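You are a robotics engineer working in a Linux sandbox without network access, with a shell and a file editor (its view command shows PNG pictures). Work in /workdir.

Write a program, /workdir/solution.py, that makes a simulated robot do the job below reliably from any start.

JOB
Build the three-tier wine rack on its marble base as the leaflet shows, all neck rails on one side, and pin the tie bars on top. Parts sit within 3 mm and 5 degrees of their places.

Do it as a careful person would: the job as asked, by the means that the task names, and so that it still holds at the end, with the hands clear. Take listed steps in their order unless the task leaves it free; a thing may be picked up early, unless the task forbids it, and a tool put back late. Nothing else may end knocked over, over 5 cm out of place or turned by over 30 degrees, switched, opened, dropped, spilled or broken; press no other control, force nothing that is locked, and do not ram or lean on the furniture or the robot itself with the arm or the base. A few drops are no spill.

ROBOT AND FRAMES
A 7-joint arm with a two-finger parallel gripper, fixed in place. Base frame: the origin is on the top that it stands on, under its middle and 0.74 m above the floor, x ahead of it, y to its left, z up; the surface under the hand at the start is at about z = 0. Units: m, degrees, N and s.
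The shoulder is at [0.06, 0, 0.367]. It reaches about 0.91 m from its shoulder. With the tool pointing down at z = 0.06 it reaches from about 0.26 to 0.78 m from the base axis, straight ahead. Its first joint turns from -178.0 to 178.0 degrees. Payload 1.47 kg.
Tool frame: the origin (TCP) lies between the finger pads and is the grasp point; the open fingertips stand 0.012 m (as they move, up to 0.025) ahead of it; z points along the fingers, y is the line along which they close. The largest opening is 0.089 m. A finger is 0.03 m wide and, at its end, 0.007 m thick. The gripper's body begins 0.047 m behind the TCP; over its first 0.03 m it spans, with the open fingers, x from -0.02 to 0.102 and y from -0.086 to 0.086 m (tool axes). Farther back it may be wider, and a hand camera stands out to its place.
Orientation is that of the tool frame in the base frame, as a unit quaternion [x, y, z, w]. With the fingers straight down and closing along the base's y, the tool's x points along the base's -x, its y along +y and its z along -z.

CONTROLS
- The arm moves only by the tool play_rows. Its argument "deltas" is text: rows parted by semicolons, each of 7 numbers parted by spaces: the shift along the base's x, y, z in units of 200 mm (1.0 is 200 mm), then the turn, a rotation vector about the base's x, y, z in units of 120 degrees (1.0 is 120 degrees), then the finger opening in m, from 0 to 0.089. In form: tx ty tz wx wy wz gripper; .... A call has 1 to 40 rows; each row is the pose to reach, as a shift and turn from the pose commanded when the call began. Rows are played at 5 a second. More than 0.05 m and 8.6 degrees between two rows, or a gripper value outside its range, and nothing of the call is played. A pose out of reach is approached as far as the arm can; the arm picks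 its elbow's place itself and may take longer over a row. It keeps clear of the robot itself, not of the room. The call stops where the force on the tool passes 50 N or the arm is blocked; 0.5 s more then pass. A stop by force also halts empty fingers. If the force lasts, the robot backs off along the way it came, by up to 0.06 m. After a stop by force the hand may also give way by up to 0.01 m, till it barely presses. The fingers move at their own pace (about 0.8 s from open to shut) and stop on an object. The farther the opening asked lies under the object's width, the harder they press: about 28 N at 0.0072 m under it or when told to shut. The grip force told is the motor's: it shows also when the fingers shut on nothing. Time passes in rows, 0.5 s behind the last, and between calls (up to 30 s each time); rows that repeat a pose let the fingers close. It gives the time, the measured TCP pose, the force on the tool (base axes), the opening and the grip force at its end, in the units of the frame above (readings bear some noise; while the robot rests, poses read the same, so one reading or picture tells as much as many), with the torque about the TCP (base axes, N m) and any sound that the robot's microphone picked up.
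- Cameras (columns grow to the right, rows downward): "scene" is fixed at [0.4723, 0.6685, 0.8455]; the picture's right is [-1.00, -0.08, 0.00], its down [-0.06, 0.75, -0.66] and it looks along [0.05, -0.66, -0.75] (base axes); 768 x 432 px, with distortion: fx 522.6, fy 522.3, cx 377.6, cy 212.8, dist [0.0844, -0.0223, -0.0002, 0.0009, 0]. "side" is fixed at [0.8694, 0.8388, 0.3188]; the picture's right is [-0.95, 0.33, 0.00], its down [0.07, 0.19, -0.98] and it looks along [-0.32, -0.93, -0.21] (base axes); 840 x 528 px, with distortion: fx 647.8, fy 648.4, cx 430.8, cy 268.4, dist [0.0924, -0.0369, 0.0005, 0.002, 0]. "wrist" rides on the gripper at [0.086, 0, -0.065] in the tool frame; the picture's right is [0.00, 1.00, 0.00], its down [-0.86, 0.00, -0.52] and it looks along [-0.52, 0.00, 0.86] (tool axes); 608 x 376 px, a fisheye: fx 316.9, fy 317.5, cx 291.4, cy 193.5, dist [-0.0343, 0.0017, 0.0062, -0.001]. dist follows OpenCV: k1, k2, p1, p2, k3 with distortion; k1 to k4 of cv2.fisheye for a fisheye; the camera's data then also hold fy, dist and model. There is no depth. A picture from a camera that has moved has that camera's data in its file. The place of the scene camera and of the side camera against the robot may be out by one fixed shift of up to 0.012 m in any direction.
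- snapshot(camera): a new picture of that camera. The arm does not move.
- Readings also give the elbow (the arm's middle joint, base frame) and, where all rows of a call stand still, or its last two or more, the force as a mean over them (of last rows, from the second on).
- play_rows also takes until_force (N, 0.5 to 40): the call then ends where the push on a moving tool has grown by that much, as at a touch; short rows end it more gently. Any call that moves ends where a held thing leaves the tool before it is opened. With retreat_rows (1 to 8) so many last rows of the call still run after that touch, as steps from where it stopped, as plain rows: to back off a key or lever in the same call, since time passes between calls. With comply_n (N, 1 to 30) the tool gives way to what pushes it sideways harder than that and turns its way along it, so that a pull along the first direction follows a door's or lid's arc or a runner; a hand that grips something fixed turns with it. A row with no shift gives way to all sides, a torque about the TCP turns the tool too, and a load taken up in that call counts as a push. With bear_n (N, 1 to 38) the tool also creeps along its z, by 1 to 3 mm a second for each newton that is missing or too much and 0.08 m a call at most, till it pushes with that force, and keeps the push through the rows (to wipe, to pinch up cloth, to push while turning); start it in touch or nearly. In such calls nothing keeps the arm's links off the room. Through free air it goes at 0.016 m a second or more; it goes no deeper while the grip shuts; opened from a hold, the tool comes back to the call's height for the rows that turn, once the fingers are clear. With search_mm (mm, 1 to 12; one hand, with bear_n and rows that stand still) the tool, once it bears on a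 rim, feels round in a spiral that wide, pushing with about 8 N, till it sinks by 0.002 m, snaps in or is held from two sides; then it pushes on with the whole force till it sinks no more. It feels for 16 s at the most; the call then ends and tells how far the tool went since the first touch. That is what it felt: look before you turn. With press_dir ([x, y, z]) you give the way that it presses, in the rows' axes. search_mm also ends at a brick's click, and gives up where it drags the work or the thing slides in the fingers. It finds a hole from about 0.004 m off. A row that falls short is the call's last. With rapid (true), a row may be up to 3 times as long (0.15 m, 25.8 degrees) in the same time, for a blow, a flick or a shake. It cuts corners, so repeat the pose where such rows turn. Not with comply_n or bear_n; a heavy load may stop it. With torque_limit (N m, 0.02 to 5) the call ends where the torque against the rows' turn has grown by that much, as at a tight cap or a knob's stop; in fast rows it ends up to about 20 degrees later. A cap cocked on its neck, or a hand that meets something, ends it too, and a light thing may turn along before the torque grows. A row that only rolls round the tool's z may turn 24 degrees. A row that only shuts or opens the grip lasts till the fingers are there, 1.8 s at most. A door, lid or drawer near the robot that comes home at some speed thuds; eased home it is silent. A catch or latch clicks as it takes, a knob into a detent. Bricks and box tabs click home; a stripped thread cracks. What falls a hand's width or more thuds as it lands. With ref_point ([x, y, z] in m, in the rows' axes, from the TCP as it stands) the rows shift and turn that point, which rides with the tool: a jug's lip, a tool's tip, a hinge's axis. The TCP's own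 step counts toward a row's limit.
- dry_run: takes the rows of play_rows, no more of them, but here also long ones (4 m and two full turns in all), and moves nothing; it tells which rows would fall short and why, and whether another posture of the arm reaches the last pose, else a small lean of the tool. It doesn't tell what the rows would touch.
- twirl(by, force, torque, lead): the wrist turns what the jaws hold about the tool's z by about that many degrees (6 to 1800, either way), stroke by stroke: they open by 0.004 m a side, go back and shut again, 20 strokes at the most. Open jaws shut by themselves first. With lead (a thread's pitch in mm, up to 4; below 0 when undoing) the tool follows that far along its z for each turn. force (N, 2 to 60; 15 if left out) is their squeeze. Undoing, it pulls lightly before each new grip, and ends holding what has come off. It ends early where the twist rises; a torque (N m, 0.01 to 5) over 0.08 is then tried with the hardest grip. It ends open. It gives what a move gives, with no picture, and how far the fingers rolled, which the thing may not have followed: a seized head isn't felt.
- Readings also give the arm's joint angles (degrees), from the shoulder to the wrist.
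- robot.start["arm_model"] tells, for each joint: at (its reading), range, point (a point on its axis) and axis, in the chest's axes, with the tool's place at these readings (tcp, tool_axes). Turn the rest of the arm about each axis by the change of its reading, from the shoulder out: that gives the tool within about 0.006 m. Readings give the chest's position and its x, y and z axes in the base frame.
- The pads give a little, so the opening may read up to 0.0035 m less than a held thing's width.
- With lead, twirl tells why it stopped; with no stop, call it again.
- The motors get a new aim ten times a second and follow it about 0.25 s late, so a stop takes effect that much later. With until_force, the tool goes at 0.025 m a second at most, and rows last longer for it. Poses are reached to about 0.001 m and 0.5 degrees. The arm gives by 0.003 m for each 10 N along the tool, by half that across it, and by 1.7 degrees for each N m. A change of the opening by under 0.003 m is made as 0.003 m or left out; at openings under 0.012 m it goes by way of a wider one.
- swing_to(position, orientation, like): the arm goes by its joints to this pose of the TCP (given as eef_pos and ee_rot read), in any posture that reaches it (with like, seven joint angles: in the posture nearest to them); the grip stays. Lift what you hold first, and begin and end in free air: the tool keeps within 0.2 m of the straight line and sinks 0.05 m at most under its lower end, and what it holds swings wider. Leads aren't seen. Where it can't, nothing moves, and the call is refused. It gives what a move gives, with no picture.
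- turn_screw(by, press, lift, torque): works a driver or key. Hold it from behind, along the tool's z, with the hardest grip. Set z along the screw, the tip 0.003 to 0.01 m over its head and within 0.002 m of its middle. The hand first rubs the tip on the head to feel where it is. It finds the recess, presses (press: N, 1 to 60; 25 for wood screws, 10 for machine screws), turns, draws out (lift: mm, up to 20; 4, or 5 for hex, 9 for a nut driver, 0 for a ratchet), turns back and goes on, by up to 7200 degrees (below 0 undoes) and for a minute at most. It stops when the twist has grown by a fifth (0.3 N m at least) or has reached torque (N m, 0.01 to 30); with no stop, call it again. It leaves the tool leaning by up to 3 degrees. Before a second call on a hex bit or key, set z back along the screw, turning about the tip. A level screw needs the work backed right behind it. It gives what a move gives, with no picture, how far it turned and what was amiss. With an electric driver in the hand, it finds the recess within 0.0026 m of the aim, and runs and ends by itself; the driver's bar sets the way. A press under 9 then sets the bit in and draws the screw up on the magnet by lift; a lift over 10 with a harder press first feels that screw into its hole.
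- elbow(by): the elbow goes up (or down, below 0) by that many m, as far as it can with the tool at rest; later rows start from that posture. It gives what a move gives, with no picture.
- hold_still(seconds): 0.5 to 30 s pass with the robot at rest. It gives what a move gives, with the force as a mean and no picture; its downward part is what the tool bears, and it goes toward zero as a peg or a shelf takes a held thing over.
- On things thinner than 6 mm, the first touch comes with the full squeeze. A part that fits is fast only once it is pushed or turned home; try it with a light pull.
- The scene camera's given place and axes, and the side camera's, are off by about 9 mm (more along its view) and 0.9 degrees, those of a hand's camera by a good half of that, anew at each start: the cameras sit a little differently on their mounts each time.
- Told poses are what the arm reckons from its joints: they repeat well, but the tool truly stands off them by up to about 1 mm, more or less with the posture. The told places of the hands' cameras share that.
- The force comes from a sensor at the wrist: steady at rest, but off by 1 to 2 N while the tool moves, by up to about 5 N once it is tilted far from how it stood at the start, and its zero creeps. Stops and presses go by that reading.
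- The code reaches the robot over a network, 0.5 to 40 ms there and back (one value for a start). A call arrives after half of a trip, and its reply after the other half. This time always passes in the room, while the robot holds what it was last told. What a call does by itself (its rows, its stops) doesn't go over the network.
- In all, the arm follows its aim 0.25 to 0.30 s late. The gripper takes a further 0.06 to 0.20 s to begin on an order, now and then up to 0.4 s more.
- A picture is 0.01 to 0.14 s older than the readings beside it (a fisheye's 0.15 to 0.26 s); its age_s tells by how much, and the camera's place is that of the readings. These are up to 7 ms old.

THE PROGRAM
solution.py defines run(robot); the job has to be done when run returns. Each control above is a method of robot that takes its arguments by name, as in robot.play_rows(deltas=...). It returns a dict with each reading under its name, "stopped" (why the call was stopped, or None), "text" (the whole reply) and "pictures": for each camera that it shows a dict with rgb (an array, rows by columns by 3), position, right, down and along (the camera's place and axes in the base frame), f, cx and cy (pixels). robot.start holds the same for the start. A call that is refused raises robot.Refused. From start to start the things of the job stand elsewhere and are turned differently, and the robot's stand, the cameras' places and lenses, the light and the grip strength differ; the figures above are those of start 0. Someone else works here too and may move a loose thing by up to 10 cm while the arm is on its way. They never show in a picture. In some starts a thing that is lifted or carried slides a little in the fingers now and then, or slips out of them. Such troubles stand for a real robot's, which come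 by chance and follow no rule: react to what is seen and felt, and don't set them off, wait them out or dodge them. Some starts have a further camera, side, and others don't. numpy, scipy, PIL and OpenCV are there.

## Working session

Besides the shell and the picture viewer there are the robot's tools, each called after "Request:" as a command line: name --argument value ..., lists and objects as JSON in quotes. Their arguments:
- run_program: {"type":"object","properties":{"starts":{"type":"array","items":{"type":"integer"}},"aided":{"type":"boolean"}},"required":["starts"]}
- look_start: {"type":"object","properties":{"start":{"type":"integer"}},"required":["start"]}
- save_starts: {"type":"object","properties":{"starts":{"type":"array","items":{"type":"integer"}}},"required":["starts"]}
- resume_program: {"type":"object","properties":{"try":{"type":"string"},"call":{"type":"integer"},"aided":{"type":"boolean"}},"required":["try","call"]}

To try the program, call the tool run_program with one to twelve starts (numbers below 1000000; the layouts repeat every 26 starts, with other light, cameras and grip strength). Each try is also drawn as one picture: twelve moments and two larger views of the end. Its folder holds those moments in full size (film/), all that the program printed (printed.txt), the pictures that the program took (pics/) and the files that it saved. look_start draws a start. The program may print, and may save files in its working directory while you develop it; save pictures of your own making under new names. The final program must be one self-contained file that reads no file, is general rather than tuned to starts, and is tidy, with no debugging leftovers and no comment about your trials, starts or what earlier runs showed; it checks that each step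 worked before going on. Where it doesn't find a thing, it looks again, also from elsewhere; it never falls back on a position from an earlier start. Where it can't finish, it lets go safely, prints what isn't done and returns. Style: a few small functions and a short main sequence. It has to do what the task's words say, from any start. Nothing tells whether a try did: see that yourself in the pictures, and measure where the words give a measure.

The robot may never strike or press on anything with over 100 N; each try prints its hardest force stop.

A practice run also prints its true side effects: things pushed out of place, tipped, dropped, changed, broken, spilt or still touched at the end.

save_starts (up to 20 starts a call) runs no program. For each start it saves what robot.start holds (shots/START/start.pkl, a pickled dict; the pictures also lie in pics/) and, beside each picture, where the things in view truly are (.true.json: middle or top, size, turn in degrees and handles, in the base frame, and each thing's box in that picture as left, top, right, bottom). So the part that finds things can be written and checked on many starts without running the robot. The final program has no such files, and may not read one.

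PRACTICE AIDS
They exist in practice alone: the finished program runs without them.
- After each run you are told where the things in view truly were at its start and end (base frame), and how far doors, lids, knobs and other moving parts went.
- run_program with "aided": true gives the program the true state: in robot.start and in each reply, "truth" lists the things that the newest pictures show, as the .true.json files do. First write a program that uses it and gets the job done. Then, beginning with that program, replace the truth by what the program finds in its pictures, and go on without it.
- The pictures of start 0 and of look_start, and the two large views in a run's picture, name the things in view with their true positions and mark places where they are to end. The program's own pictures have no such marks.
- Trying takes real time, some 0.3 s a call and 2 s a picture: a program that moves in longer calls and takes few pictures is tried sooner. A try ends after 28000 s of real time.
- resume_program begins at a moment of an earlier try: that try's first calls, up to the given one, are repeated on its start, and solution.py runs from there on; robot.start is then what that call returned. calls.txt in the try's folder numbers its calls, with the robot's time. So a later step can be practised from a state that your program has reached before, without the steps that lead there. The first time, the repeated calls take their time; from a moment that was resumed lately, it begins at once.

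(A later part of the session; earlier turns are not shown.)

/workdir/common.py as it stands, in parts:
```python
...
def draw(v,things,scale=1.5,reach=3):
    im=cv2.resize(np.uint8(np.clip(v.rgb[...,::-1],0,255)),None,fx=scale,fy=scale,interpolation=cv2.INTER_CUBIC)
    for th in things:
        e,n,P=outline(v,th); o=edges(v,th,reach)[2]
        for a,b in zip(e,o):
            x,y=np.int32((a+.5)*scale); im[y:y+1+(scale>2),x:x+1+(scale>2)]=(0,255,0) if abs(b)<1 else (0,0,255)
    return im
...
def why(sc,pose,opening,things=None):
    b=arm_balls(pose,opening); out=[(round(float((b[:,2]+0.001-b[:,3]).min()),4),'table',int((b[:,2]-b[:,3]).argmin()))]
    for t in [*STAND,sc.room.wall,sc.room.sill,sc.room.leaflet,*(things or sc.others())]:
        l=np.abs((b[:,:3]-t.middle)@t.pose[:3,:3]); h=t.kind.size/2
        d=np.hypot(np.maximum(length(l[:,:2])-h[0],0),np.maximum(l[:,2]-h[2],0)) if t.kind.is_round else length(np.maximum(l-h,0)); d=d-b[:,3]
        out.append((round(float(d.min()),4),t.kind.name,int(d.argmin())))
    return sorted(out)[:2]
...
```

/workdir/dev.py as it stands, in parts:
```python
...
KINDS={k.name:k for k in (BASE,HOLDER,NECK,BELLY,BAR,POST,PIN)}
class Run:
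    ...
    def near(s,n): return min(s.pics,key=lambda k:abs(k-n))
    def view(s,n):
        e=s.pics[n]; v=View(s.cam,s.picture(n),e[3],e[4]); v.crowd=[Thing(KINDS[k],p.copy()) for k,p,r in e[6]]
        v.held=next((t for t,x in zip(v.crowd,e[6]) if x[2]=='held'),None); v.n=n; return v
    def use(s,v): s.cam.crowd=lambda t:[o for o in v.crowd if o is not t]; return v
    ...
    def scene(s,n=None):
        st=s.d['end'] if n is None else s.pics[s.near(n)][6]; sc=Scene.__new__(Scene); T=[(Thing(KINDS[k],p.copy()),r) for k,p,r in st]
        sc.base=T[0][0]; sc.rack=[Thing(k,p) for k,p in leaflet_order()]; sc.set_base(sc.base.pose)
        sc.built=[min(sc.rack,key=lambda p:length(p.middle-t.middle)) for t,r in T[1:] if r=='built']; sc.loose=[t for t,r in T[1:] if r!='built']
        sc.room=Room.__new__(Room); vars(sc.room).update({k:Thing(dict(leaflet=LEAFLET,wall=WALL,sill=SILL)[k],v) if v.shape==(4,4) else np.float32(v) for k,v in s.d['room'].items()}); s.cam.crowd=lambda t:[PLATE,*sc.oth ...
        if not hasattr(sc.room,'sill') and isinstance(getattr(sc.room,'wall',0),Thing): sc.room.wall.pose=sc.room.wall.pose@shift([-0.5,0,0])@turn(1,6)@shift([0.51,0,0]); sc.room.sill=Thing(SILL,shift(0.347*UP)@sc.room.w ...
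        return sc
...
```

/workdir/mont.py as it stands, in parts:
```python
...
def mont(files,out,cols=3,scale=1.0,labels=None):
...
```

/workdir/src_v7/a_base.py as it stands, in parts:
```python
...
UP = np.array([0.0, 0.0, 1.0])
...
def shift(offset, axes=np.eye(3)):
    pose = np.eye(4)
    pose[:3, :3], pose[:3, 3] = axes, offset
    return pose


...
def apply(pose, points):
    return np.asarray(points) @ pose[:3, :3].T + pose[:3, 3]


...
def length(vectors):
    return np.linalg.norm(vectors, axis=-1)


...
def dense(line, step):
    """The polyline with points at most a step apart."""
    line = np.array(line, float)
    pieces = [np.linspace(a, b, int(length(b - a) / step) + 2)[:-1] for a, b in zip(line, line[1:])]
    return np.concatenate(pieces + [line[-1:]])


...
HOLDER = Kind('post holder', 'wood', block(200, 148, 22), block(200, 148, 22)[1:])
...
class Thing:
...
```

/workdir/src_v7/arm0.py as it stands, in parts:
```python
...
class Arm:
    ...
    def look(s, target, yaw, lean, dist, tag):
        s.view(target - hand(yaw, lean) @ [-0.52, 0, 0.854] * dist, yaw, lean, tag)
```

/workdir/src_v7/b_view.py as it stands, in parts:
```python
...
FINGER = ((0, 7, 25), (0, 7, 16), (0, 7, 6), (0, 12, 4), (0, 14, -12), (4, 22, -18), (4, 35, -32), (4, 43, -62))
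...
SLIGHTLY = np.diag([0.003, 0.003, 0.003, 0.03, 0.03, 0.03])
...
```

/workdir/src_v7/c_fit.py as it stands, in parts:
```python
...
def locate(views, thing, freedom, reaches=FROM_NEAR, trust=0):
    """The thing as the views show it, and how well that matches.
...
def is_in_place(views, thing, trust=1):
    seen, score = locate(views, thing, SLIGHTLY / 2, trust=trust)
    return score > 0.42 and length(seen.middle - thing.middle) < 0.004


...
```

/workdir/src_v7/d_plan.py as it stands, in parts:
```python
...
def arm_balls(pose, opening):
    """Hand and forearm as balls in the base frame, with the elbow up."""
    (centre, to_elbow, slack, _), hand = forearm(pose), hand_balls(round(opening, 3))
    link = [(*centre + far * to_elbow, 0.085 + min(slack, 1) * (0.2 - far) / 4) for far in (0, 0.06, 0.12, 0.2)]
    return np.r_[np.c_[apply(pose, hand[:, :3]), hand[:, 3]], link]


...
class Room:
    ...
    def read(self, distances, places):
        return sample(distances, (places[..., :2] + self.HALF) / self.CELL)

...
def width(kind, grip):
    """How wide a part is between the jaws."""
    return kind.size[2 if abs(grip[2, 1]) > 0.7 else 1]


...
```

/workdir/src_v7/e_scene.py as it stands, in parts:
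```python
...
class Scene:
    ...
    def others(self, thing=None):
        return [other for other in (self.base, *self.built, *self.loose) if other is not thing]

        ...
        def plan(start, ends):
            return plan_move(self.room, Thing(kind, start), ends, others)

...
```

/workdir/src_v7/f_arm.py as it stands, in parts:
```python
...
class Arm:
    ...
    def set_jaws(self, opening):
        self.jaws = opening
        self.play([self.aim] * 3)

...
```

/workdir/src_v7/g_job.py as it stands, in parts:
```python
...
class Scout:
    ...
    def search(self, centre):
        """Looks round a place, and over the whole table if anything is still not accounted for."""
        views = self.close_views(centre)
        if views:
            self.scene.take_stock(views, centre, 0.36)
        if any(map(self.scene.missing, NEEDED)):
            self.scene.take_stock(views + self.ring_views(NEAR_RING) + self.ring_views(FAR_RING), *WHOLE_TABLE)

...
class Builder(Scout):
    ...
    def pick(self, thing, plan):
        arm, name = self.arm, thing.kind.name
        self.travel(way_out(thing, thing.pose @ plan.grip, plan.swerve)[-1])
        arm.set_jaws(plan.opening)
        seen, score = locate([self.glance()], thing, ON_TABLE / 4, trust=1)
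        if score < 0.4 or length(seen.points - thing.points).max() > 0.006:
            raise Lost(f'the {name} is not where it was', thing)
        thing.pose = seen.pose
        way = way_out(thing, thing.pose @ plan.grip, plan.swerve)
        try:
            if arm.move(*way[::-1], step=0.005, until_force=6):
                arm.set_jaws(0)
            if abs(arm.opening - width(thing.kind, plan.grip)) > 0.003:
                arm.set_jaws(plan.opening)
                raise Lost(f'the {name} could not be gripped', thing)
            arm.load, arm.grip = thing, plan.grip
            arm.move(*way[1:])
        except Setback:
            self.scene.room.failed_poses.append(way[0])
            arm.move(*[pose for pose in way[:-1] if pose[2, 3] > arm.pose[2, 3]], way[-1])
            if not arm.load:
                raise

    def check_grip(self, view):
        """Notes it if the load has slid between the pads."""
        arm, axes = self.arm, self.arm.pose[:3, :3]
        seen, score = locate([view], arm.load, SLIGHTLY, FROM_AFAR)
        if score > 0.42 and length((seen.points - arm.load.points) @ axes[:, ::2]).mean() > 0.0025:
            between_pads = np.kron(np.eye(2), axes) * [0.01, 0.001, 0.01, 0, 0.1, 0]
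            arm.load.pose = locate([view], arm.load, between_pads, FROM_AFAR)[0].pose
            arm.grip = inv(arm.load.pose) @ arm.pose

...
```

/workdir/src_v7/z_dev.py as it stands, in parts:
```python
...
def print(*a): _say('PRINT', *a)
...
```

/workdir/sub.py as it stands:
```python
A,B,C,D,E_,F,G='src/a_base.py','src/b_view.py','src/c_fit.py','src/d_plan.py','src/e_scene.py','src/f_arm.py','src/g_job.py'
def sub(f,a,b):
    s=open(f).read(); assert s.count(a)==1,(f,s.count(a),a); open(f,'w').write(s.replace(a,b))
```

View /workdir/v/a.png

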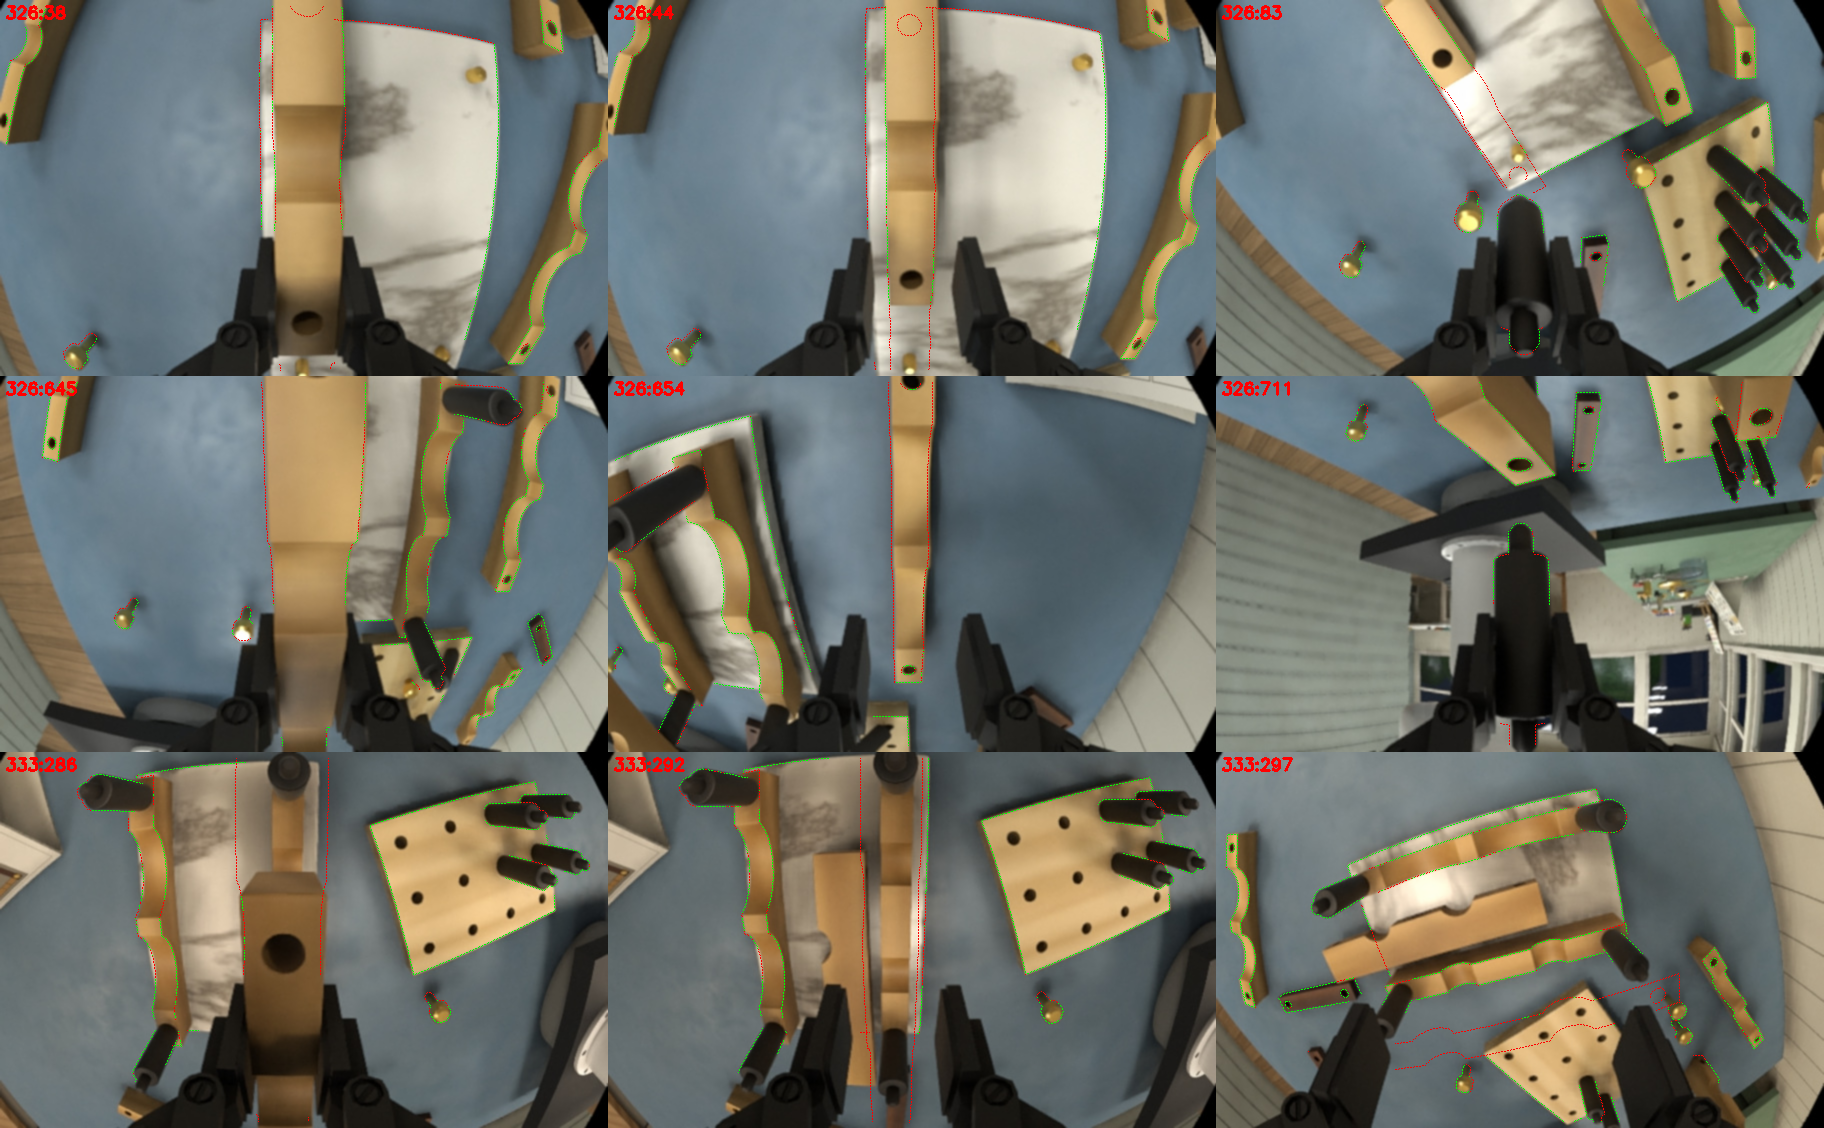

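```bash
cd /workdir; cat > t50.py <<'E'
import glob,re,numpy as np
from collections import defaultdict
H=defaultdict(list); P=defaultdict(list); G=defaultdict(list)
for d in sorted(glob.glob('runs/02[2789]_start*')):
    L=open(d+'/trace.txt').read().split('\n'); best={}; state=None; kindof={}
    for l in L:
        if 'let go' in l: state='P'
        elif ' pick ' in l: state='G'
        elif ' place' in l or 'stock' in l: state=None
        m=re.search(r'fit (neck rail|belly rail|tie bar|post|pin) (HELD)? ?\(.* m [\d.]+>([\d.]+)',l)
        if m and (m[2] or state):
            k=(int(l[:4]),m[1],'H' if m[2] else state); best[k]=max(best.get(k,0),float(m[3]))
    for (n,k,s),v in best.items(): dict(H=H,P=P,G=G)[s][k].append((v,d[-3:]+':%d'%n))
for name,D in (('held',H),('placed',P),('glance',G)):
    for k,v in D.items():
        v.sort(); print(name,k,len(v),np.percentile([x[0] for x in v],[5,25,50]).round(2),' '.join('%.2f@%s'%x for x in v[:12] if x[0]<0.75))
E
python3 t50.py
```

```text
held neck rail 221 [0.4  0.82 0.92] 0.00@286:1105 0.00@286:935 0.00@297:563 0.02@294:199 0.02@306:366 0.02@313:206 0.03@294:151 0.07@329:367 0.10@308:117 0.19@326:814 0.30@333:286 0.40@329:330
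held belly rail 255 [0.44 0.86 0.94] 0.00@286:1141 0.00@297:200 0.00@316:297 0.19@327:70 0.19@327:82 0.20@327:66 0.21@327:62 0.21@327:74 0.22@325:68 0.22@327:58 0.23@327:78 0.23@327:86
held post 474 [0.69 0.79 0.83] 0.49@289:139 0.49@290:254 0.52@289:217 0.55@303:350 0.55@305:271 0.58@289:169 0.58@303:316 0.58@325:279 0.59@316:175 0.59@326:142 0.60@305:201 0.62@290:439
held pin 339 [0.37 0.54 0.65] 0.18@304:611 0.24@298:762 0.24@304:547 0.25@304:535 0.25@304:539 0.25@304:543 0.25@310:524 0.27@304:531 0.30@304:526 0.33@304:522 0.33@330:748 0.34@331:579
held tie bar 144 [0.76 0.83 0.87] 0.36@296:570 0.66@309:739 0.68@309:672 0.69@292:386 0.70@330:678 0.72@308:400
placed neck rail 151 [0.69 0.81 0.86] 0.28@333:292 0.47@307:194 0.53@326:44 0.55@330:183 0.65@310:345 0.67@289:190 0.68@318:156 0.69@287:286 0.69@330:648 0.70@307:39 0.71@292:480 0.71@329:214
placed belly rail 150 [0.69 0.82 0.88] 0.62@318:173 0.68@288:202 0.68@307:210 0.68@320:225 0.68@322:382 0.69@295:220 0.69@296:329 0.69@303:214 0.70@316:318 0.73@329:229 0.74@320:331 0.74@333:372
placed post 401 [0.77 0.87 0.91] 0.00@326:89 0.02@326:717 0.39@289:145 0.46@289:241 0.60@332:235 0.67@289:280 0.67@311:492 0.71@311:475 0.71@318:220 0.72@311:298 0.72@319:216 0.72@323:389
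placed tie bar 104 [0.71 0.79 0.83] 0.14@296:576 0.47@309:745 0.51@290:546 0.68@309:1146 0.70@309:500 0.71@317:444 0.71@331:352 0.71@333:512 0.73@297:617 0.74@302:703 0.74@330:684 0.74@332:333
placed pin 180 [0.48 0.61 0.67] 0.00@286:717 0.34@323:562 0.38@319:466 0.38@333:592 0.43@303:507 0.44@307:440 0.46@320:532 0.47@296:522 0.47@302:588 0.48@300:523 0.48@302:416 0.48@325:569
glance neck rail 256 [0.33 0.95 0.98] 0.03@294:160 0.15@326:735 0.20@292:409 0.23@333:230 0.27@296:951 0.31@296:803 0.31@296:981 0.32@296:1011 0.32@296:741 0.32@296:773 0.32@296:833 0.32@296:861
glance belly rail 269 [0.84 0.97 0.98] 0.28@296:675 0.33@327:188 0.62@286:232 0.65@297:158 0.65@305:367 0.67@316:258 0.68@329:470 0.71@325:235
glance post 517 [0.77 0.84 0.89] 0.00@326:672 0.27@326:539 0.43@286:799 0.47@313:388 0.62@326:587 0.64@326:704 0.67@301:189 0.67@322:134 0.69@286:847 0.70@297:455 0.70@301:124 0.71@290:305
glance pin 315 [0.55 0.64 0.68] 0.00@302:496 0.04@295:565 0.11@304:623 0.20@309:1297 0.21@309:1377 0.22@309:940 0.24@309:252 0.26@304:971 0.31@300:432 0.39@332:468 0.50@286:1205 0.50@290:216
glance tie bar 167 [0.79 0.92 0.96] 0.19@309:987 0.48@299:387 0.66@296:466 0.66@323:176 0.67@322:504 0.69@289:334 0.69@299:415
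```

```bash
cd /workdir; cat > t51.py <<'E'
from dev import *
import re
R=[]
for d in sorted(glob.glob('runs/02[2789]_start*'))[int(sys.argv[1])::2]:
    L=open(d+'/trace.txt').read().split('\n'); r=Run(d[5:]); pick=None
    for l in L:
        if ' pick ' in l: pick=l if re.search(r'(rail|bar) .* up (1.00|0.9)',l) else None
        if 'HELD' in l and pick:
            n=int(l[:4]); r.cam.mount=r.pics[n][5]; v=r.use(r.view(n)); t=v.held
            seen,score=locate([v],t,SLIGHTLY/2,trust=1); m=re.search(r'pitch (\d+) tip \((-?\d+)',pick)
            R.append((score,1000*length(seen.middle-t.middle),'%s:%d %s p%s x%s'%(d[-3:],n,t.kind.name[:2],m[1],m[2]))); pick=None
print(len(R)); print(' | '.join('%.2f %.1f %s'%x for x in sorted(R) if x[0]<0.72 or x[1]>3))
E
python3 t51.py 0 > o1.txt & python3 t51.py 1 > o2.txt; wait; cat o1.txt o2.txt
```

```text
250
0.18 0.4 296:570 ti p0 x0 | 0.48 0.7 332:312 be p0 x0 | 0.57 0.7 330:41 ne p0 x0 | 0.57 2.1 302:93 be p30 x5 | 0.59 0.6 330:559 be p0 x0 | 0.61 0.5 330:177 ne p0 x0 | 0.64 0.6 330:678 ti p10 x0 | 0.64 0.6 310:53 ne p0 x0 | 0.67 1.0 318:48 ne p0 x0 | 0.71 0.3 322:376 be p0 x0 | 0.71 1.0 296:436 be p0 x0 | 0.72 0.4 292:386 ti p20 x-50 | 0.94 3.2 308:366 be p0 x0 | 0.96 9.9 326:38 ne p20 x5
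242
0.24 15.0 327:58 be p30 x-4 | 0.26 20.1 333:286 ne p10 x-3 | 0.41 3.0 295:874 be p0 x0 | 0.45 5.3 325:68 be p20 x5 | 0.53 1.0 307:68 be p0 x0 | 0.57 0.8 325:447 ti p20 x-35 | 0.57 0.8 307:282 ne p10 x-3 | 0.62 0.5 333:471 be p0 x0 | 0.62 0.7 289:73 ne p0 x0 | 0.64 0.3 333:63 ne p0 x0 | 0.64 0.6 307:204 be p0 x0 | 0.65 0.8 309:739 ti p0 x0 | 0.67 0.8 307:33 ne p0 x-10 | 0.67 0.3 311:62 ne p0 x0 | 0.69 0.9 295:55 ne p0 x0 | 0.69 1.0 307:303 be p0 x0 | 0.71 0.8 309:668 ti p0 x0 | 0.71 0.4 295:199 ne p0 x0 | 0.71 0.4 295:315 be p0 x0 | 0.71 1.7 325:350 be p30 x-15 | 0.71 0.2 333:366 be p0 x0 | 0.86 3.4 301:45 ne p0 x0 | 0.98 3.2 295:429 ne p0 x0
```

```bash
cd /workdir; python3 - <<'E'
from sub import *
sub(G,"""            if abs(arm.opening - width(thing.kind, plan.grip)) > 0.003:
                arm.set_jaws(plan.opening)""","""            if not self.is_gripped(thing, plan.grip):
                arm.set_jaws(plan.opening)""")
sub(G,'''    def check_grip(self, view):''','''    def is_gripped(self, thing, grip):
        """Whether the jaws have shut on the thing, and on a rail or a bar at the intended spot along it."""
        if abs(self.arm.opening - width(thing.kind, grip)) > 0.003:
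            return False
        return thing.kind.is_round or not thing.upright or is_in_place([self.arm.look()], thing)

    def check_grip(self, view):''')
E
t(){ awk -v a=$2 -v b=$3 '$1>=a && $1<=b' runs/*_start$1/trace.txt | awk '{$2="";print}' | awk '{k=$1 $2 $3; c[k]++; if(c[k]<=1 || $2!="fit") print}' | cut -c1-170; echo; }; t 326 701 717; t 330 151 190; t 323 116 124; python3 - <<'E'
from dev import *
I=[];Lb=[]
for s,ns in ((326,(717,)),(330,(166,186,194,196,213)),(325,(68,)),(323,(121,131))):
    r=Run(s)
    for n in ns:
        n=r.near(n); v=r.use(r.view(n)); I.append(draw(v,v.crowd,1)); Lb.append('%d:%d'%(s,n))
mont(I,'v/a.png',3,labels=Lb)
E
```

```text
701  stock 10 views; missing [] fallen [('post', '(231.1 -374.3 54.3)')] 15s
701  INSTALL 8 post cpu 659
701  pick post (231.1 -374.3 54.3) up 0.73 cost 0.96 pitch 45 tip (11.6 3.1 45.0) open 0.037 aside [] az -64 r 0.41 z 0.07 tw -37
704  fit post (0.5 0.8 0.0) [-0. 0.1 -1.1] m 0.41>0.64
708  place
711  fit post HELD (-0.3 0.5 2.0) [ 0.5 -0.6 -0.5] m 0.62>0.83
711  fit marble base (0.0 0.3 -0.0) [-0. -0. -0.] m 0.00>0.00
713  play_rows 15 (320.7 -201.7 213.2) F [2.9, -1.5, 12.8] T [0.35, 0.13, -0.11] g 0.0216
713  let go; on base (-99.9 54.6 196.5) gave (-2.0 -0.8 -5.8)
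717  fit post (0.2 0.1 0.2) [ 0. 0. -0.] m 0.02>0.02
717  PRINT Setback: the post is not seen in its place.

151  stock 3 views; missing [] fallen [('neck rail', '(298.2 -377.0 27.2)')] 18s
151  PARK neck rail (298.2 -377.0 27.2)
151  pick neck rail (298.2 -377.0 27.2) up 0.16 cost 5.49 pitch 90 tip (-78.6 -6.4 20.0) open 0.055 aside [] az -48 r 0.38 z 0.05 tw 133
154  fit neck rail (-0.4 1.0 0.1) [0.1 0. 0.1] m 0.21>0.67
158  place
162  fit neck rail HELD (-1.2 0.1 1.2) [ 0.2 -0. -0.2] m 0.92>0.92
164  play_rows 15 (511.5 -138.6 215.1) F [-1.3, -0.2, 4.0] T [0.01, 0.03, 0.04] g 0.04
164  let go; on base (301.5 -96.1 118.8) gave (2.5 -0.4 -1.4)
167  INSTALL 6 neck rail cpu 92
167  pick neck rail (716.5 -233.8 20.0) up 1.00 cost 0.59 pitch 0 tip (0.0 -0.0 25.0) open 0.037 aside [] az -19 r 0.70 z 0.05 tw 20
171  fit neck rail (0.3 0.1 -0.0) [-0. 0. 0.1] m 0.98>0.98
175  place
177  fit neck rail HELD (-0.2 0.5 0.7) [-0.1 -0.3 0.2] m 0.12>0.60
177  fit marble base (-0.4 0.1 0.0) [-0. 0. -0.1] m 0.68>0.68
179  play_rows 15 (397.5 -464.4 172.5) F [-0.5, 0.1, 3.3] T [0.05, -0.04, -0.01] g 0.0221
179  let go; on base (-0.1 54.8 142.5) gave (0.8 -0.4 -2.5)
183  fit neck rail (-0.0 0.3 0.1) [0. 0. 0.1] m 0.44>0.55
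183  INSTALL 7 belly rail cpu 94
183  pick belly rail (760.8 -320.3 20.0) up 1.00 cost 1.85 pitch 20 tip (3.1 -0.0 18.2) open 0.028 aside [] az -24 r 0.77 z 0.04 tw 24
186  fit belly rail (0.2 0.2 0.1) [-0. 0. 0.] m 0.98>0.98
187  play_rows 6 stopped in row 22: the force o (757.1 -321.7 47.3) F [-0.6, -0.1, 1.2] T [0.05, -0.02, -0.01] g 0.0283
189  PRINT Setback: the belly rail could not be gripped.

116  stock 3 views; missing [] fallen [('tie bar', '(203.1 -166.8 10.8)'), ('pin', '(209.2 -287.8 8.8)')] 14s
116  PARK tie bar (203.1 -166.8 10.8)
116  pick tie bar (203.1 -166.8 10.8) up 0.02 cost 5.42 pitch 90 tip (36.4 4.2 7.0) open 0.029 aside [] az -52 r 0.21 z 0.03 tw -133
121  fit tie bar (-0.1 -0.3 -0.1) [-0. -0. 0.] m 0.95>0.95
122  play_rows 6 stopped in row 22: the force o (185.1 -165.4 37.3) F [-0.1, 0.4, -0.1] T [-0.04, 0.0, 0.07] g 0.0296
124  PRINT Setback: the tie bar could not be gripped.
```

View /workdir/v/a.png

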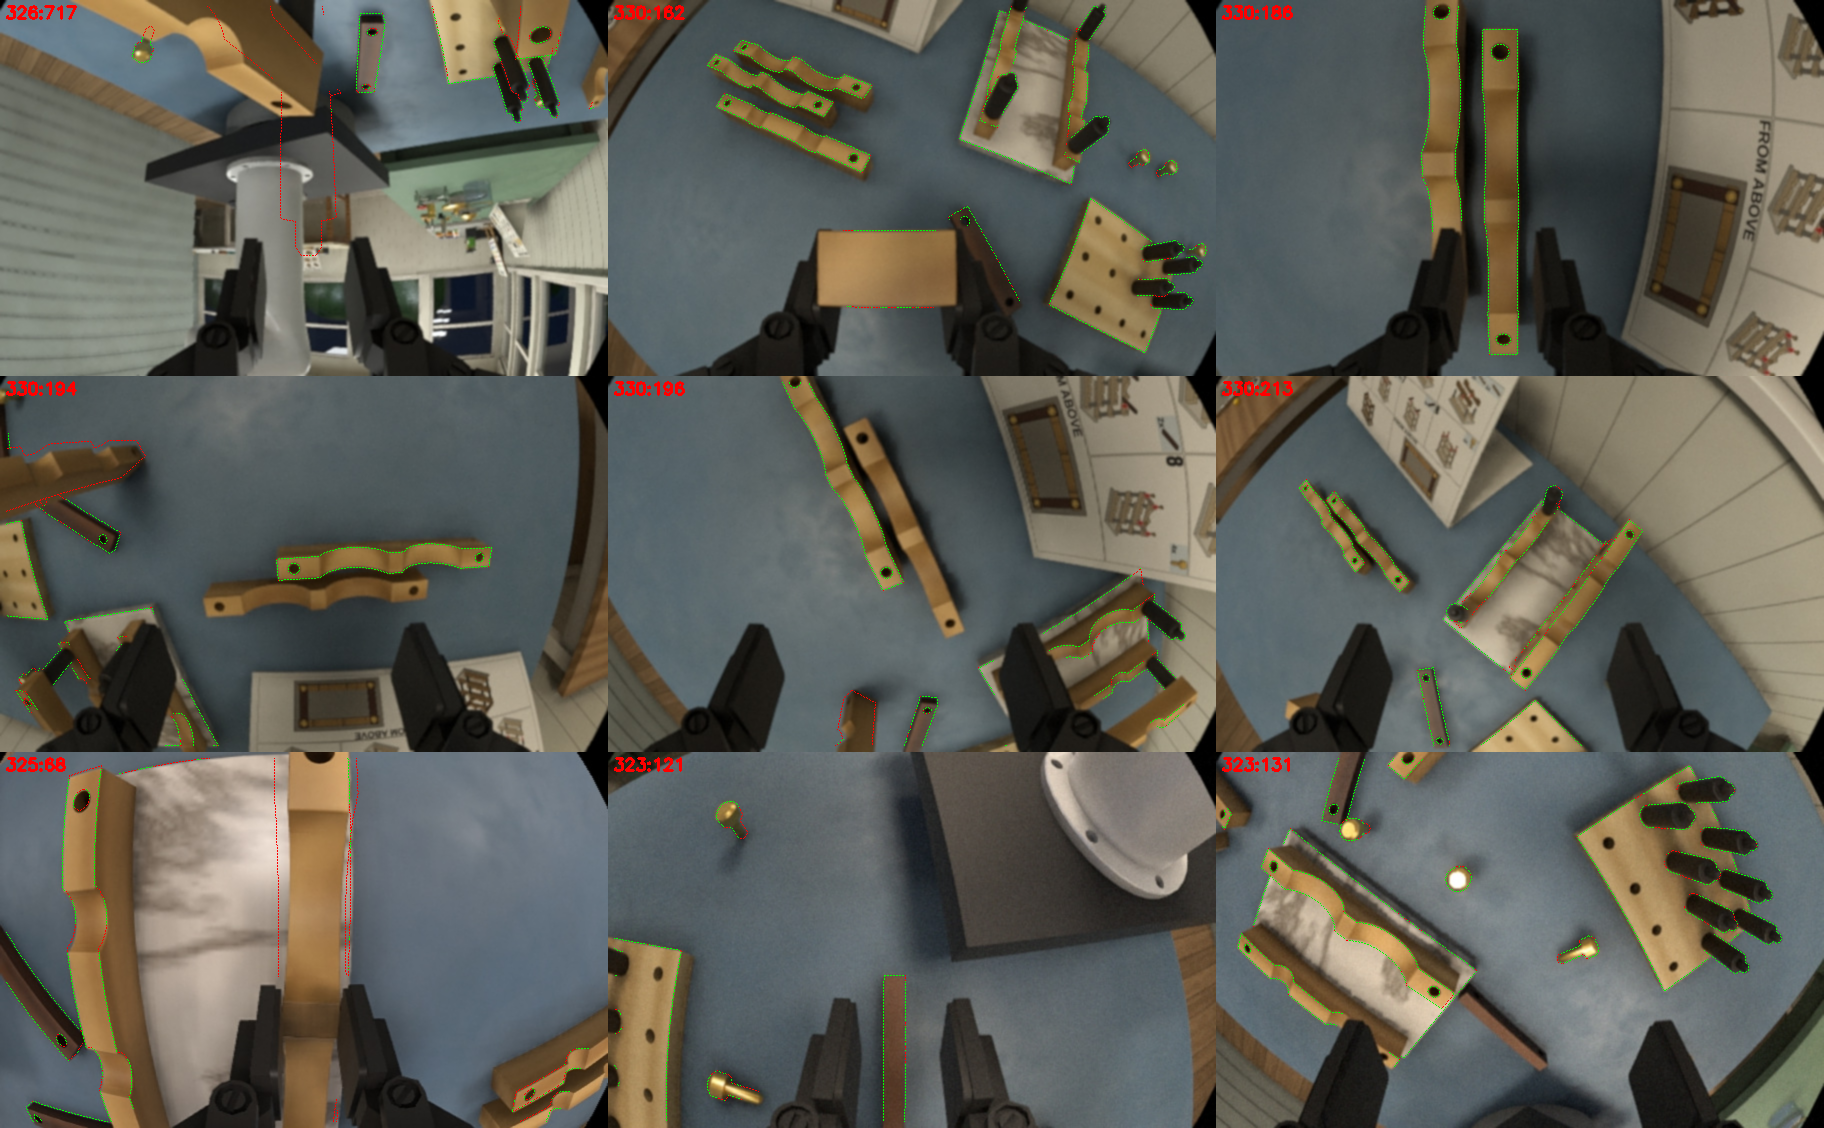

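```bash
cd /workdir; cat > t52.py <<'E'
from dev import *
import re
np.set_printoptions(suppress=True,precision=1)
ok=[]
for d in sorted(glob.glob('runs/02[2789]_start*')):
    r=Run(d[5:]); L=open(d+'/trace.txt').read().split('\n')
    for l in L:
        if ' pick ' not in l: continue
        n0=int(l[:4]); ns=[n for n in r.calls if n0<n<n0+12 and r.calls[n][3].get('until_force')==6 and n-1 in r.pics]
        if not ns: continue
        n=ns[0]; e=r.calls[n]; start=r.pics[n-1][3]; rows=np.array([list(map(float,x.split())) for x in e[3]['deltas'].split(';')])
        if len(rows)<22 or not np.allclose(rows[-1],rows[-2]): continue
        goal=shift(rows[-1,:3]*0.2)@start; op=rows[-1,6]; sc=r.scene(n-1); b=arm_balls(goal,op)
        tg=min(sc.loose,key=lambda t:length((t.points-goal[:3,3])).min() if t.kind is not HOLDER else 9)
        w=why(sc,goal,op,sc.others(tg))[0]
        if e[4]['stopped']: print(d[-3:],n,e[4]['stopped'][11:17],'op %.3f'%op,'short',(np.array(e[4]['eef_pos'])-goal[:3,3])*1000,w,apply(inv(goal),b[w[2],:3])*1000)
        elif w[0]<0.0045: ok.append('%s:%d %.1f %s %s'%(d[-3:],n,w[0]*1000,w[1][:5],np.int32(apply(inv(goal),b[w[2],:3])*1000)))
print(' | '.join(ok))
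E
python3 t52.py
```

```text
286 764 row 15 op 0.037 short [-1.4  1.2 43.8] (0.0084, 'table', 5) [-15.   25.5  24.2]
286 800 row 15 op 0.037 short [-0.3  1.6 43.9] (0.0089, 'neck rail', 162) [ 45.   0. -62.]
288 274 row 18 op 0.037 short [ 0.1 -0.6 28.3] (0.0027, 'post', 188) [-110.4  -54.  -284.4]
289 53 row 20 op 0.037 short [-0.2  0.9 18. ] (0.0148, 'table', 85) [-15.  -25.5  24.2]
290 266 row 21 op 0.032 short [ 1.  -0.   8.2] (0.0058, 'post holder', 35) [-15.   28.    3.6]
290 288 row 21 op 0.032 short [1.4 0.3 8.4] (0.0042, 'post holder', 39) [15.  28.   3.6]
293 50 row 20 op 0.037 short [ 0.7 -0.1 17.6] (0.0059, 'belly rail', 35) [-15.   30.5   3.2]
293 283 row 22 op 0.032 short [ 0.8 -0.6  7.1] (0.0041, 'belly rail', 9) [15.  23.  24.6]
293 300 row 22 op 0.032 short [ 1.6 -0.7  6.3] (0.0055, 'belly rail', 19) [15.  23.  15.6]
294 76 row 20 op 0.037 short [ 0.4  0.2 18.3] (0.0149, 'table', 5) [-15.   25.5  24.2]
294 455 row 20 op 0.032 short [ 0.3 -0.8 17.2] (0.0033, 'post', 145) [-15.  -51.  -32.4]
296 630 row 21 op 0.028 short [ 0.  -0.1 10.5] (0.0022, 'neck rail', 15) [-15.   21.   15.8]
296 922 row 22 op 0.028 short [ 2.6  0.1 10.6] (0.0029, 'neck rail', 119) [ 15.  -26.    3.8]
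296 1046 row 22 op 0.028 short [ 1.3 -0.8  4.8] (0.003, 'belly rail', 85) [-15.  -21.   24.8]
305 420 row 21 op 0.039 short [ 0.4 -0.5  8. ] (0.007, 'table', 85) [-15.  -26.5  24. ]
309 821 row 21 op 0.036 short [ 0.   0.1 11.6] (0.0083, 'neck rail', 4) [15.  18.  24.3]
310 125 row 22 op 0.028 short [ 0.9 -0.5  7.7] (0.0016, 'belly rail', 15) [-15.   21.   15.8]
310 143 row 22 op 0.028 short [ 0.9 -0.8  7.6] (0.0019, 'belly rail', 15) [-15.   21.   15.8]
310 161 row 22 op 0.028 short [ 1.6 -1.   7.8] (0.0021, 'belly rail', 15) [-15.   21.   15.8]
322 39 row 20 op 0.037 short [ 1.  -0.  18.4] (0.0147, 'table', 9) [15.  25.5 24.2]
323 122 row 22 op 0.029 short [ 0.4 -0.1  4.6] (0.0052, 'table', 85) [-15.  -21.5  24.7]
323 141 row 22 op 0.029 short [-0.  -0.4  1.2] (0.0067, 'table', 85) [-15.  -21.5  24.7]
323 160 row 22 op 0.029 short [-0.2 -0.1  1.4] (0.0067, 'table', 5) [-15.   21.5  24.7]
324 69 row 17 op 0.037 short [ 0.8  0.2 32.4] (0.0092, 'table', 85) [-15.  -25.5  24.2]
330 187 row 22 op 0.028 short [ 1.5 -1.2  5.6] (0.0036, 'belly rail', 118) [  7.  -26.    3.8]
330 221 row 22 op 0.028 short [ 1.1 -0.9  7.7] (0.0029, 'belly rail', 89) [ 15.  -21.   24.8]
330 255 row 22 op 0.028 short [ 1.  -1.3  7.7] (0.0032, 'belly rail', 115) [-15.  -26.    3.8]
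330 289 row 21 op 0.032 short [ 0.1 -0.2 11.5] (0.002, 'belly rail', 89) [ 15.  -23.   24.6]
330 323 row 22 op 0.028 short [ 1.4 -0.7  8.1] (0.0031, 'belly rail', 115) [-15.  -26.    3.8]
330 355 row 21 op 0.032 short [-0.   0.1 11.2] (0.002, 'belly rail', 115) [-15.  -28.    3.6]
330 387 row 21 op 0.032 short [ 1.  -0.8 11.3] (0.0021, 'belly rail', 115) [-15.  -28.    3.6]
330 421 row 22 op 0.028 short [ 1.6 -0.6  9.1] (0.0031, 'belly rail', 9) [15.  21.  24.8]
286:176 2.1 marbl [-14 -27  21] | 286:196 4.1 marbl [-14 -27  21] | 286:373 1.7 neck  [ -54   53 -247] | 286:439 4.4 neck  [-15  27   3] | 286:848 2.1 belly [ 15 -32 -12] | 286:879 1.3 neck  [-14 -35   2] | 286:895 3.9 neck  [-14 -16 -12] | 287:309 4.3 table [15 26 23] | 287:529 2.8 pin [-15  22 -32] | 288:290 -1.2 post [-158  -85 -306] | 289:300 3.8 neck  [-110 -112 -334] | 289:372 3.9 tie b [ -75    0 -247] | 289:446 -4.7 neck  [ -47  110 -287] | 289:465 -4.1 neck  [-102   28 -298] | 289:561 -0.6 tie b [ -89   76 -289] | 290:150 2.6 post  [-14 -21  24] | 290:165 3.9 pin [14 17 24] | 290:535 4.4 table [ 14 -26  23] | 290:558 0.7 tie b [ -75    0 -247] | 291:428 -3.9 tie b [ -75   -8 -247] | 291:463 -5.9 tie b [-175   72 -284] | 291:515 -0.7 tie b [-133    1 -262] | 292:188 1.4 pin [-15 -20  15] | 292:487 0.7 post [-102  -68 -283] | 292:536 2.6 tie b [ -75    8 -247] | 293:317 1.9 belly [15 25  3] | 293:332 -1.6 post [-167  -58 -311] | 293:364 -3.7 belly [ -95  -77 -283] | 294:143 -2.7 post [   8  -75 -247] | 294:470 4.3 marbl [-7 25 24] | 294:611 4.3 table [15 26 23] | 294:627 4.4 table [15 26 23] | 294:689 -4.6 tie b [ -88   97 -270] | 295:456 2.6 table [14 20 24] | 295:478 2.4 table [-15  20  24] | 295:591 -5.1 post [ 116  -68 -246] | 296:216 3.3 table [15 22 24] | 296:269 1.9 post [ -10  -75 -247] | 296:408 -0.4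 post [-156  -13 -335] | 296:659 4.4 belly [-15 -23   5] | 297:523 1.5 post [-117  -15 -289] | 297:555 2.8 post [ -75    0 -247] | 297:623 -3.5 belly [ -95   66 -291] | 297:676 -1.7 tie b [ -75   -1 -246] | 298:300 -3.1 tie b [ -42  -63 -247] | 298:622 0.7 belly [ -74   16 -247] | 299:294 -2.8 post [ -58 -185 -407] | 299:315 1.5 belly [ -80  -94 -282] | 300:304 4.3 table [15 26 23] | 300:482 3.9 tie b [ -19   73 -247] | 300:503 -2.3 neck  [  11   75 -247] | 301:190 2.8 neck  [ 14 -26   3] | 302:420 3.2 neck  [ -75    3 -246] | 302:510 2.8 table [15 20 24] | 303:360 -0.2 post [-128  -55 -348] | 303:395 -2.1 belly [-124    0 -282] | 303:425 -3.0 tie b [-113  -71 -263] | 304:147 2.5 belly [ 0 25  3] | 304:262 4.4 table [14 26 23] | 304:681 3.9 table [ 14 -22  24] | 305:352 0.4 post  [-15  35   2] | 306:432 3.9 belly [ -82   86 -288] | 306:464 0.5 tie b [ -74   16 -247] | 308:393 4.3 table [ 15 -26  23] | 308:410 2.4 tie b [ -75   -4 -247] | 309:115 4.4 table [ 14 -26  23] | 309:315 -1.8 neck  [ -42   63 -246] | 309:331 -2.0 post [ -25  -71 -247] | 310:88 3.0 belly [-15  26   3] | 310:107 2.7 neck  [-15 -30  23] | 310:179 2.2 belly [-14 -27 -12] | 312:97 1.8 marbl [-15  34  21] | 312:353 3.0 post  [14 25 24] | 313:437 4.4 table [ 15 -26  23] | 314:173 4.4 post  [-15  25  24] | 316:442 4.4 table [ 14 -26  23] | 319:352 3.9 table [15 22 24] | 320:336 4.3 table [14 26 23] | 320:352 4.3 table [ 14 -26  23] | 321:115 3.1 neck  [  7 -37 -13] | 321:132 3.8 mount [  31  -69 -247] | 323:490 4.3 table [ 15 -26  23] | 324:383 4.4 table [14 26 23] | 326:488 2.9 post [ 15  56 -62] | 326:788 3.4 belly [  28  -70 -247] | 326:867 3.9 post [ -10  -75 -246] | 326:944 2.3 belly [-15  26   3] | 326:1175 4.4 table [15 26 23] | 327:379 3.6 pin [ 89  29 -90] | 327:430 4.4 table [-14 -22  24] | 328:137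 3.4 neck  [-14 -48 -32] | 329:524 3.6 pin [-14  26  23] | 330:672 4.4 table [ 15 -26  23] | 333:211 3.1 belly [ 15  60 -34] | 333:262 2.7 belly [-14  59 -34]
```

```bash
cd /workdir; cat > t53.py <<'E'
from dev import *
S=12; im=np.full((70*S,50*S,3),255,np.uint8); px=lambda t,z:(int(t*S),int((z+42)*S))
cv2.polylines(im,[np.int32([px(b,z) for a,b,z in FINGER])],False,(0,0,0),2)
for k in range(0,50,10): cv2.line(im,px(k,-42),px(k,28),(220,220,220))
for k in range(-40,30,10): cv2.line(im,px(0,k),px(50,k),(220,220,220)); cv2.putText(im,str(k),px(46,k),0,0.4,(0,0,0))
for d in sorted(glob.glob('runs/0[12]?_start*')):
    try: r=Run(d[5:]); L=open(d+'/trace.txt').read().split('\n')
    except Exception: continue
    for l in L:
        if ' pick ' not in l: continue
        n0=int(l[:4]); ns=[n for n in r.calls if n0<n<n0+12 and r.calls[n][3].get('until_force')==6 and n-1 in r.pics]
        if not ns: continue
        n=ns[0]; e=r.calls[n]; start=r.pics[n-1][3]; rows=np.array([list(map(float,x.split())) for x in e[3]['deltas'].split(';')])
        if len(rows)<15 or not np.allclose(rows[-1],rows[-2]): continue
        goal=shift(rows[-1,:3]*0.2)@start; op=rows[-1,6]; stop=bool(e[4]['stopped'])
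        if stop:
            short=e[4]['eef_pos'][2]-goal[2,3]
            if short>0.015: continue
            goal=shift(max(short-0.005,0)*UP)@goal
        T=[Thing(KINDS[k],p) for k,p,_ in r.pics[n-1][6]]; T=[t for t in T if not t.kind.is_round and length(t.points-goal[:3,3]).min()<0.08]
        best=None
        for t in T:
            R=t.kind.rings; P=np.concatenate([dense(x,0.001) for x in R]); q=apply(inv(goal)@t.pose,P)*1000; q=q[np.abs(q[:,0])<15]; th=np.abs(q[:,1])-op*500
            if not len(q) or th.min()<-1: continue
            m=q[:,2]<27
            if m.any():
                sc=th[m]+0.35*q[m,2]; k=sc.argmin()
                if best is None or sc[k]<best[0]: best=(sc[k],th[m][k],q[m,2][k],q[m,0][k])
        if best and best[0]<24:
            cv2.circle(im,px(*best[1:3]),4,(0,0,255) if stop else (0,160,0),-1)
            if best[0]<19 or stop: print(d[-3:],n,'STOP' if stop else 'ok','t%.1f z%.1f x%.0f'%best[1:],end=' | ')
cv2.imwrite('v/a.png',im)
E
python3 t53.py
```

```text
209 43 ok t20.2 z-3.5 x-8 | 210 76 ok t18.5 z-8.0 x-14 | 212 100 ok t19.4 z-7.6 x-14 | 215 59 ok t17.3 z-8.2 x-14 | 215 158 ok t19.0 z-2.0 x13 | 223 166 ok t6.4 z12.1 x-15 | 225 51 ok t19.2 z-4.2 x-15 | 226 174 ok t14.5 z10.1 x-14 | 229 292 ok t19.3 z-5.2 x8 | 232 166 ok t15.7 z-3.6 x-15 | 236 96 ok t18.3 z-7.8 x-14 | 237 194 ok t19.2 z-5.6 x-0 | 252 253 ok t14.9 z10.0 x-14 | 258 190 ok t15.9 z-3.6 x-15 | 261 98 ok t21.3 z-7.3 x-10 | 262 56 ok t17.9 z-8.2 x-14 | 263 200 ok t20.2 z-5.6 x-1 | 264 59 ok t20.0 z-3.4 x-15 | 264 222 ok t8.3 z14.5 x15 | 265 413 ok t12.3 z0.4 x-15 | 267 61 ok t19.0 z-2.2 x14 | 268 243 ok t15.2 z-2.3 x-15 | 270 82 STOP t9.8 z9.7 x-14 | 270 100 STOP t9.6 z9.8 x-14 | 270 116 STOP t11.9 z8.4 x-13 | 270 130 ok t13.7 z10.0 x-0 | 272 184 ok t18.5 z-7.1 x-4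 | 273 204 ok t19.0 z-4.7 x-15 | 278 151 ok t15.2 z-7.9 x-15 | 286 324 ok t12.3 z15.9 x15 | 286 439 ok t16.7 z-7.4 x-14 | 286 848 ok t16.5 z-8.3 x15 | 286 879 ok t13.3 z-3.3 x14 | 288 79 ok t17.6 z-8.5 x-15 | 289 83 ok t19.8 z-8.6 x3 | 290 52 ok t19.6 z-3.6 x-15 | 290 266 STOP t13.5 z13.6 x15 | 290 288 STOP t11.4 z11.2 x14 | 290 306 ok t14.5 z9.5 x15 | 291 345 ok t18.8 z-2.2 x8 | 292 188 ok t13.4 z1.4 x-15 | 293 283 STOP t11.8 z12.3 x2 | 293 300 STOP t12.5 z11.5 x15 | 293 317 ok t14.4 z-2.1 x3 | 294 109 ok t18.7 z-7.7 x-15 | 296 630 STOP t9.8 z12.1 x-5 | 296 922 STOP t10.9 z12.3 x6 | 299 171 ok t18.5 z-4.8 x-14 | 301 190 ok t17.4 z-4.0 x12 | 302 241 ok t16.9 z-0.5 x-15 | 303 50 ok t19.0 z-3.6 x-14 | 304 147 ok t14.7 z-7.9 x-15 | 305 352 ok t12.1 z-3.5 x-15 | 310 88 ok t14.0 z12.2 x15 | 310 107 ok t10.0 z17.4 x-15 | 310 125 STOP t8.6 z9.6 x-14 | 310 143 STOP t8.9 z9.5 x-14 | 310 161 STOP t9.2 z10.1 x-13 | 313 76 ok t20.1 z-7.2 x-9 | 314 76 ok t18.2 z-3.0 x14 | 316 52 ok t19.9 z-3.1 x-14 | 317 80 ok t10.5 z12.2 x-11 | 317 376 ok t19.7 z-1.9 x-8 | 319 63 ok t18.2 z-8.0 x-14 | 319 174 ok t18.5 z-2.0 x13 | 321 115 ok t13.4 z-10.8 x8 | 324 87 ok t17.1 z-6.8 x-15 | 326 120 ok t18.6 z-7.9 x15 | 326 944 ok t14.3 z4.5 x-15 | 329 54 ok t19.1 z-3.6 x-15 | 330 172 ok t15.0 z9.9 x-15 | 330 187 STOP t15.3 z19.2 x14 | 330 221 STOP t10.6 z9.7 x-15 | 330 255 STOP t11.1 z9.9 x-14 | 330 289 STOP t9.1 z12.3 x14 | 330 323 STOP t11.4 z10.2 x-14 | 330 355 STOP t9.3 z11.8 x14 | 330 387 STOP t9.4 z12.0 x15 | 330 421 STOP t10.2 z12.0 x10 | 332 186 ok t19.5 z-2.0 x-5 | 
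```

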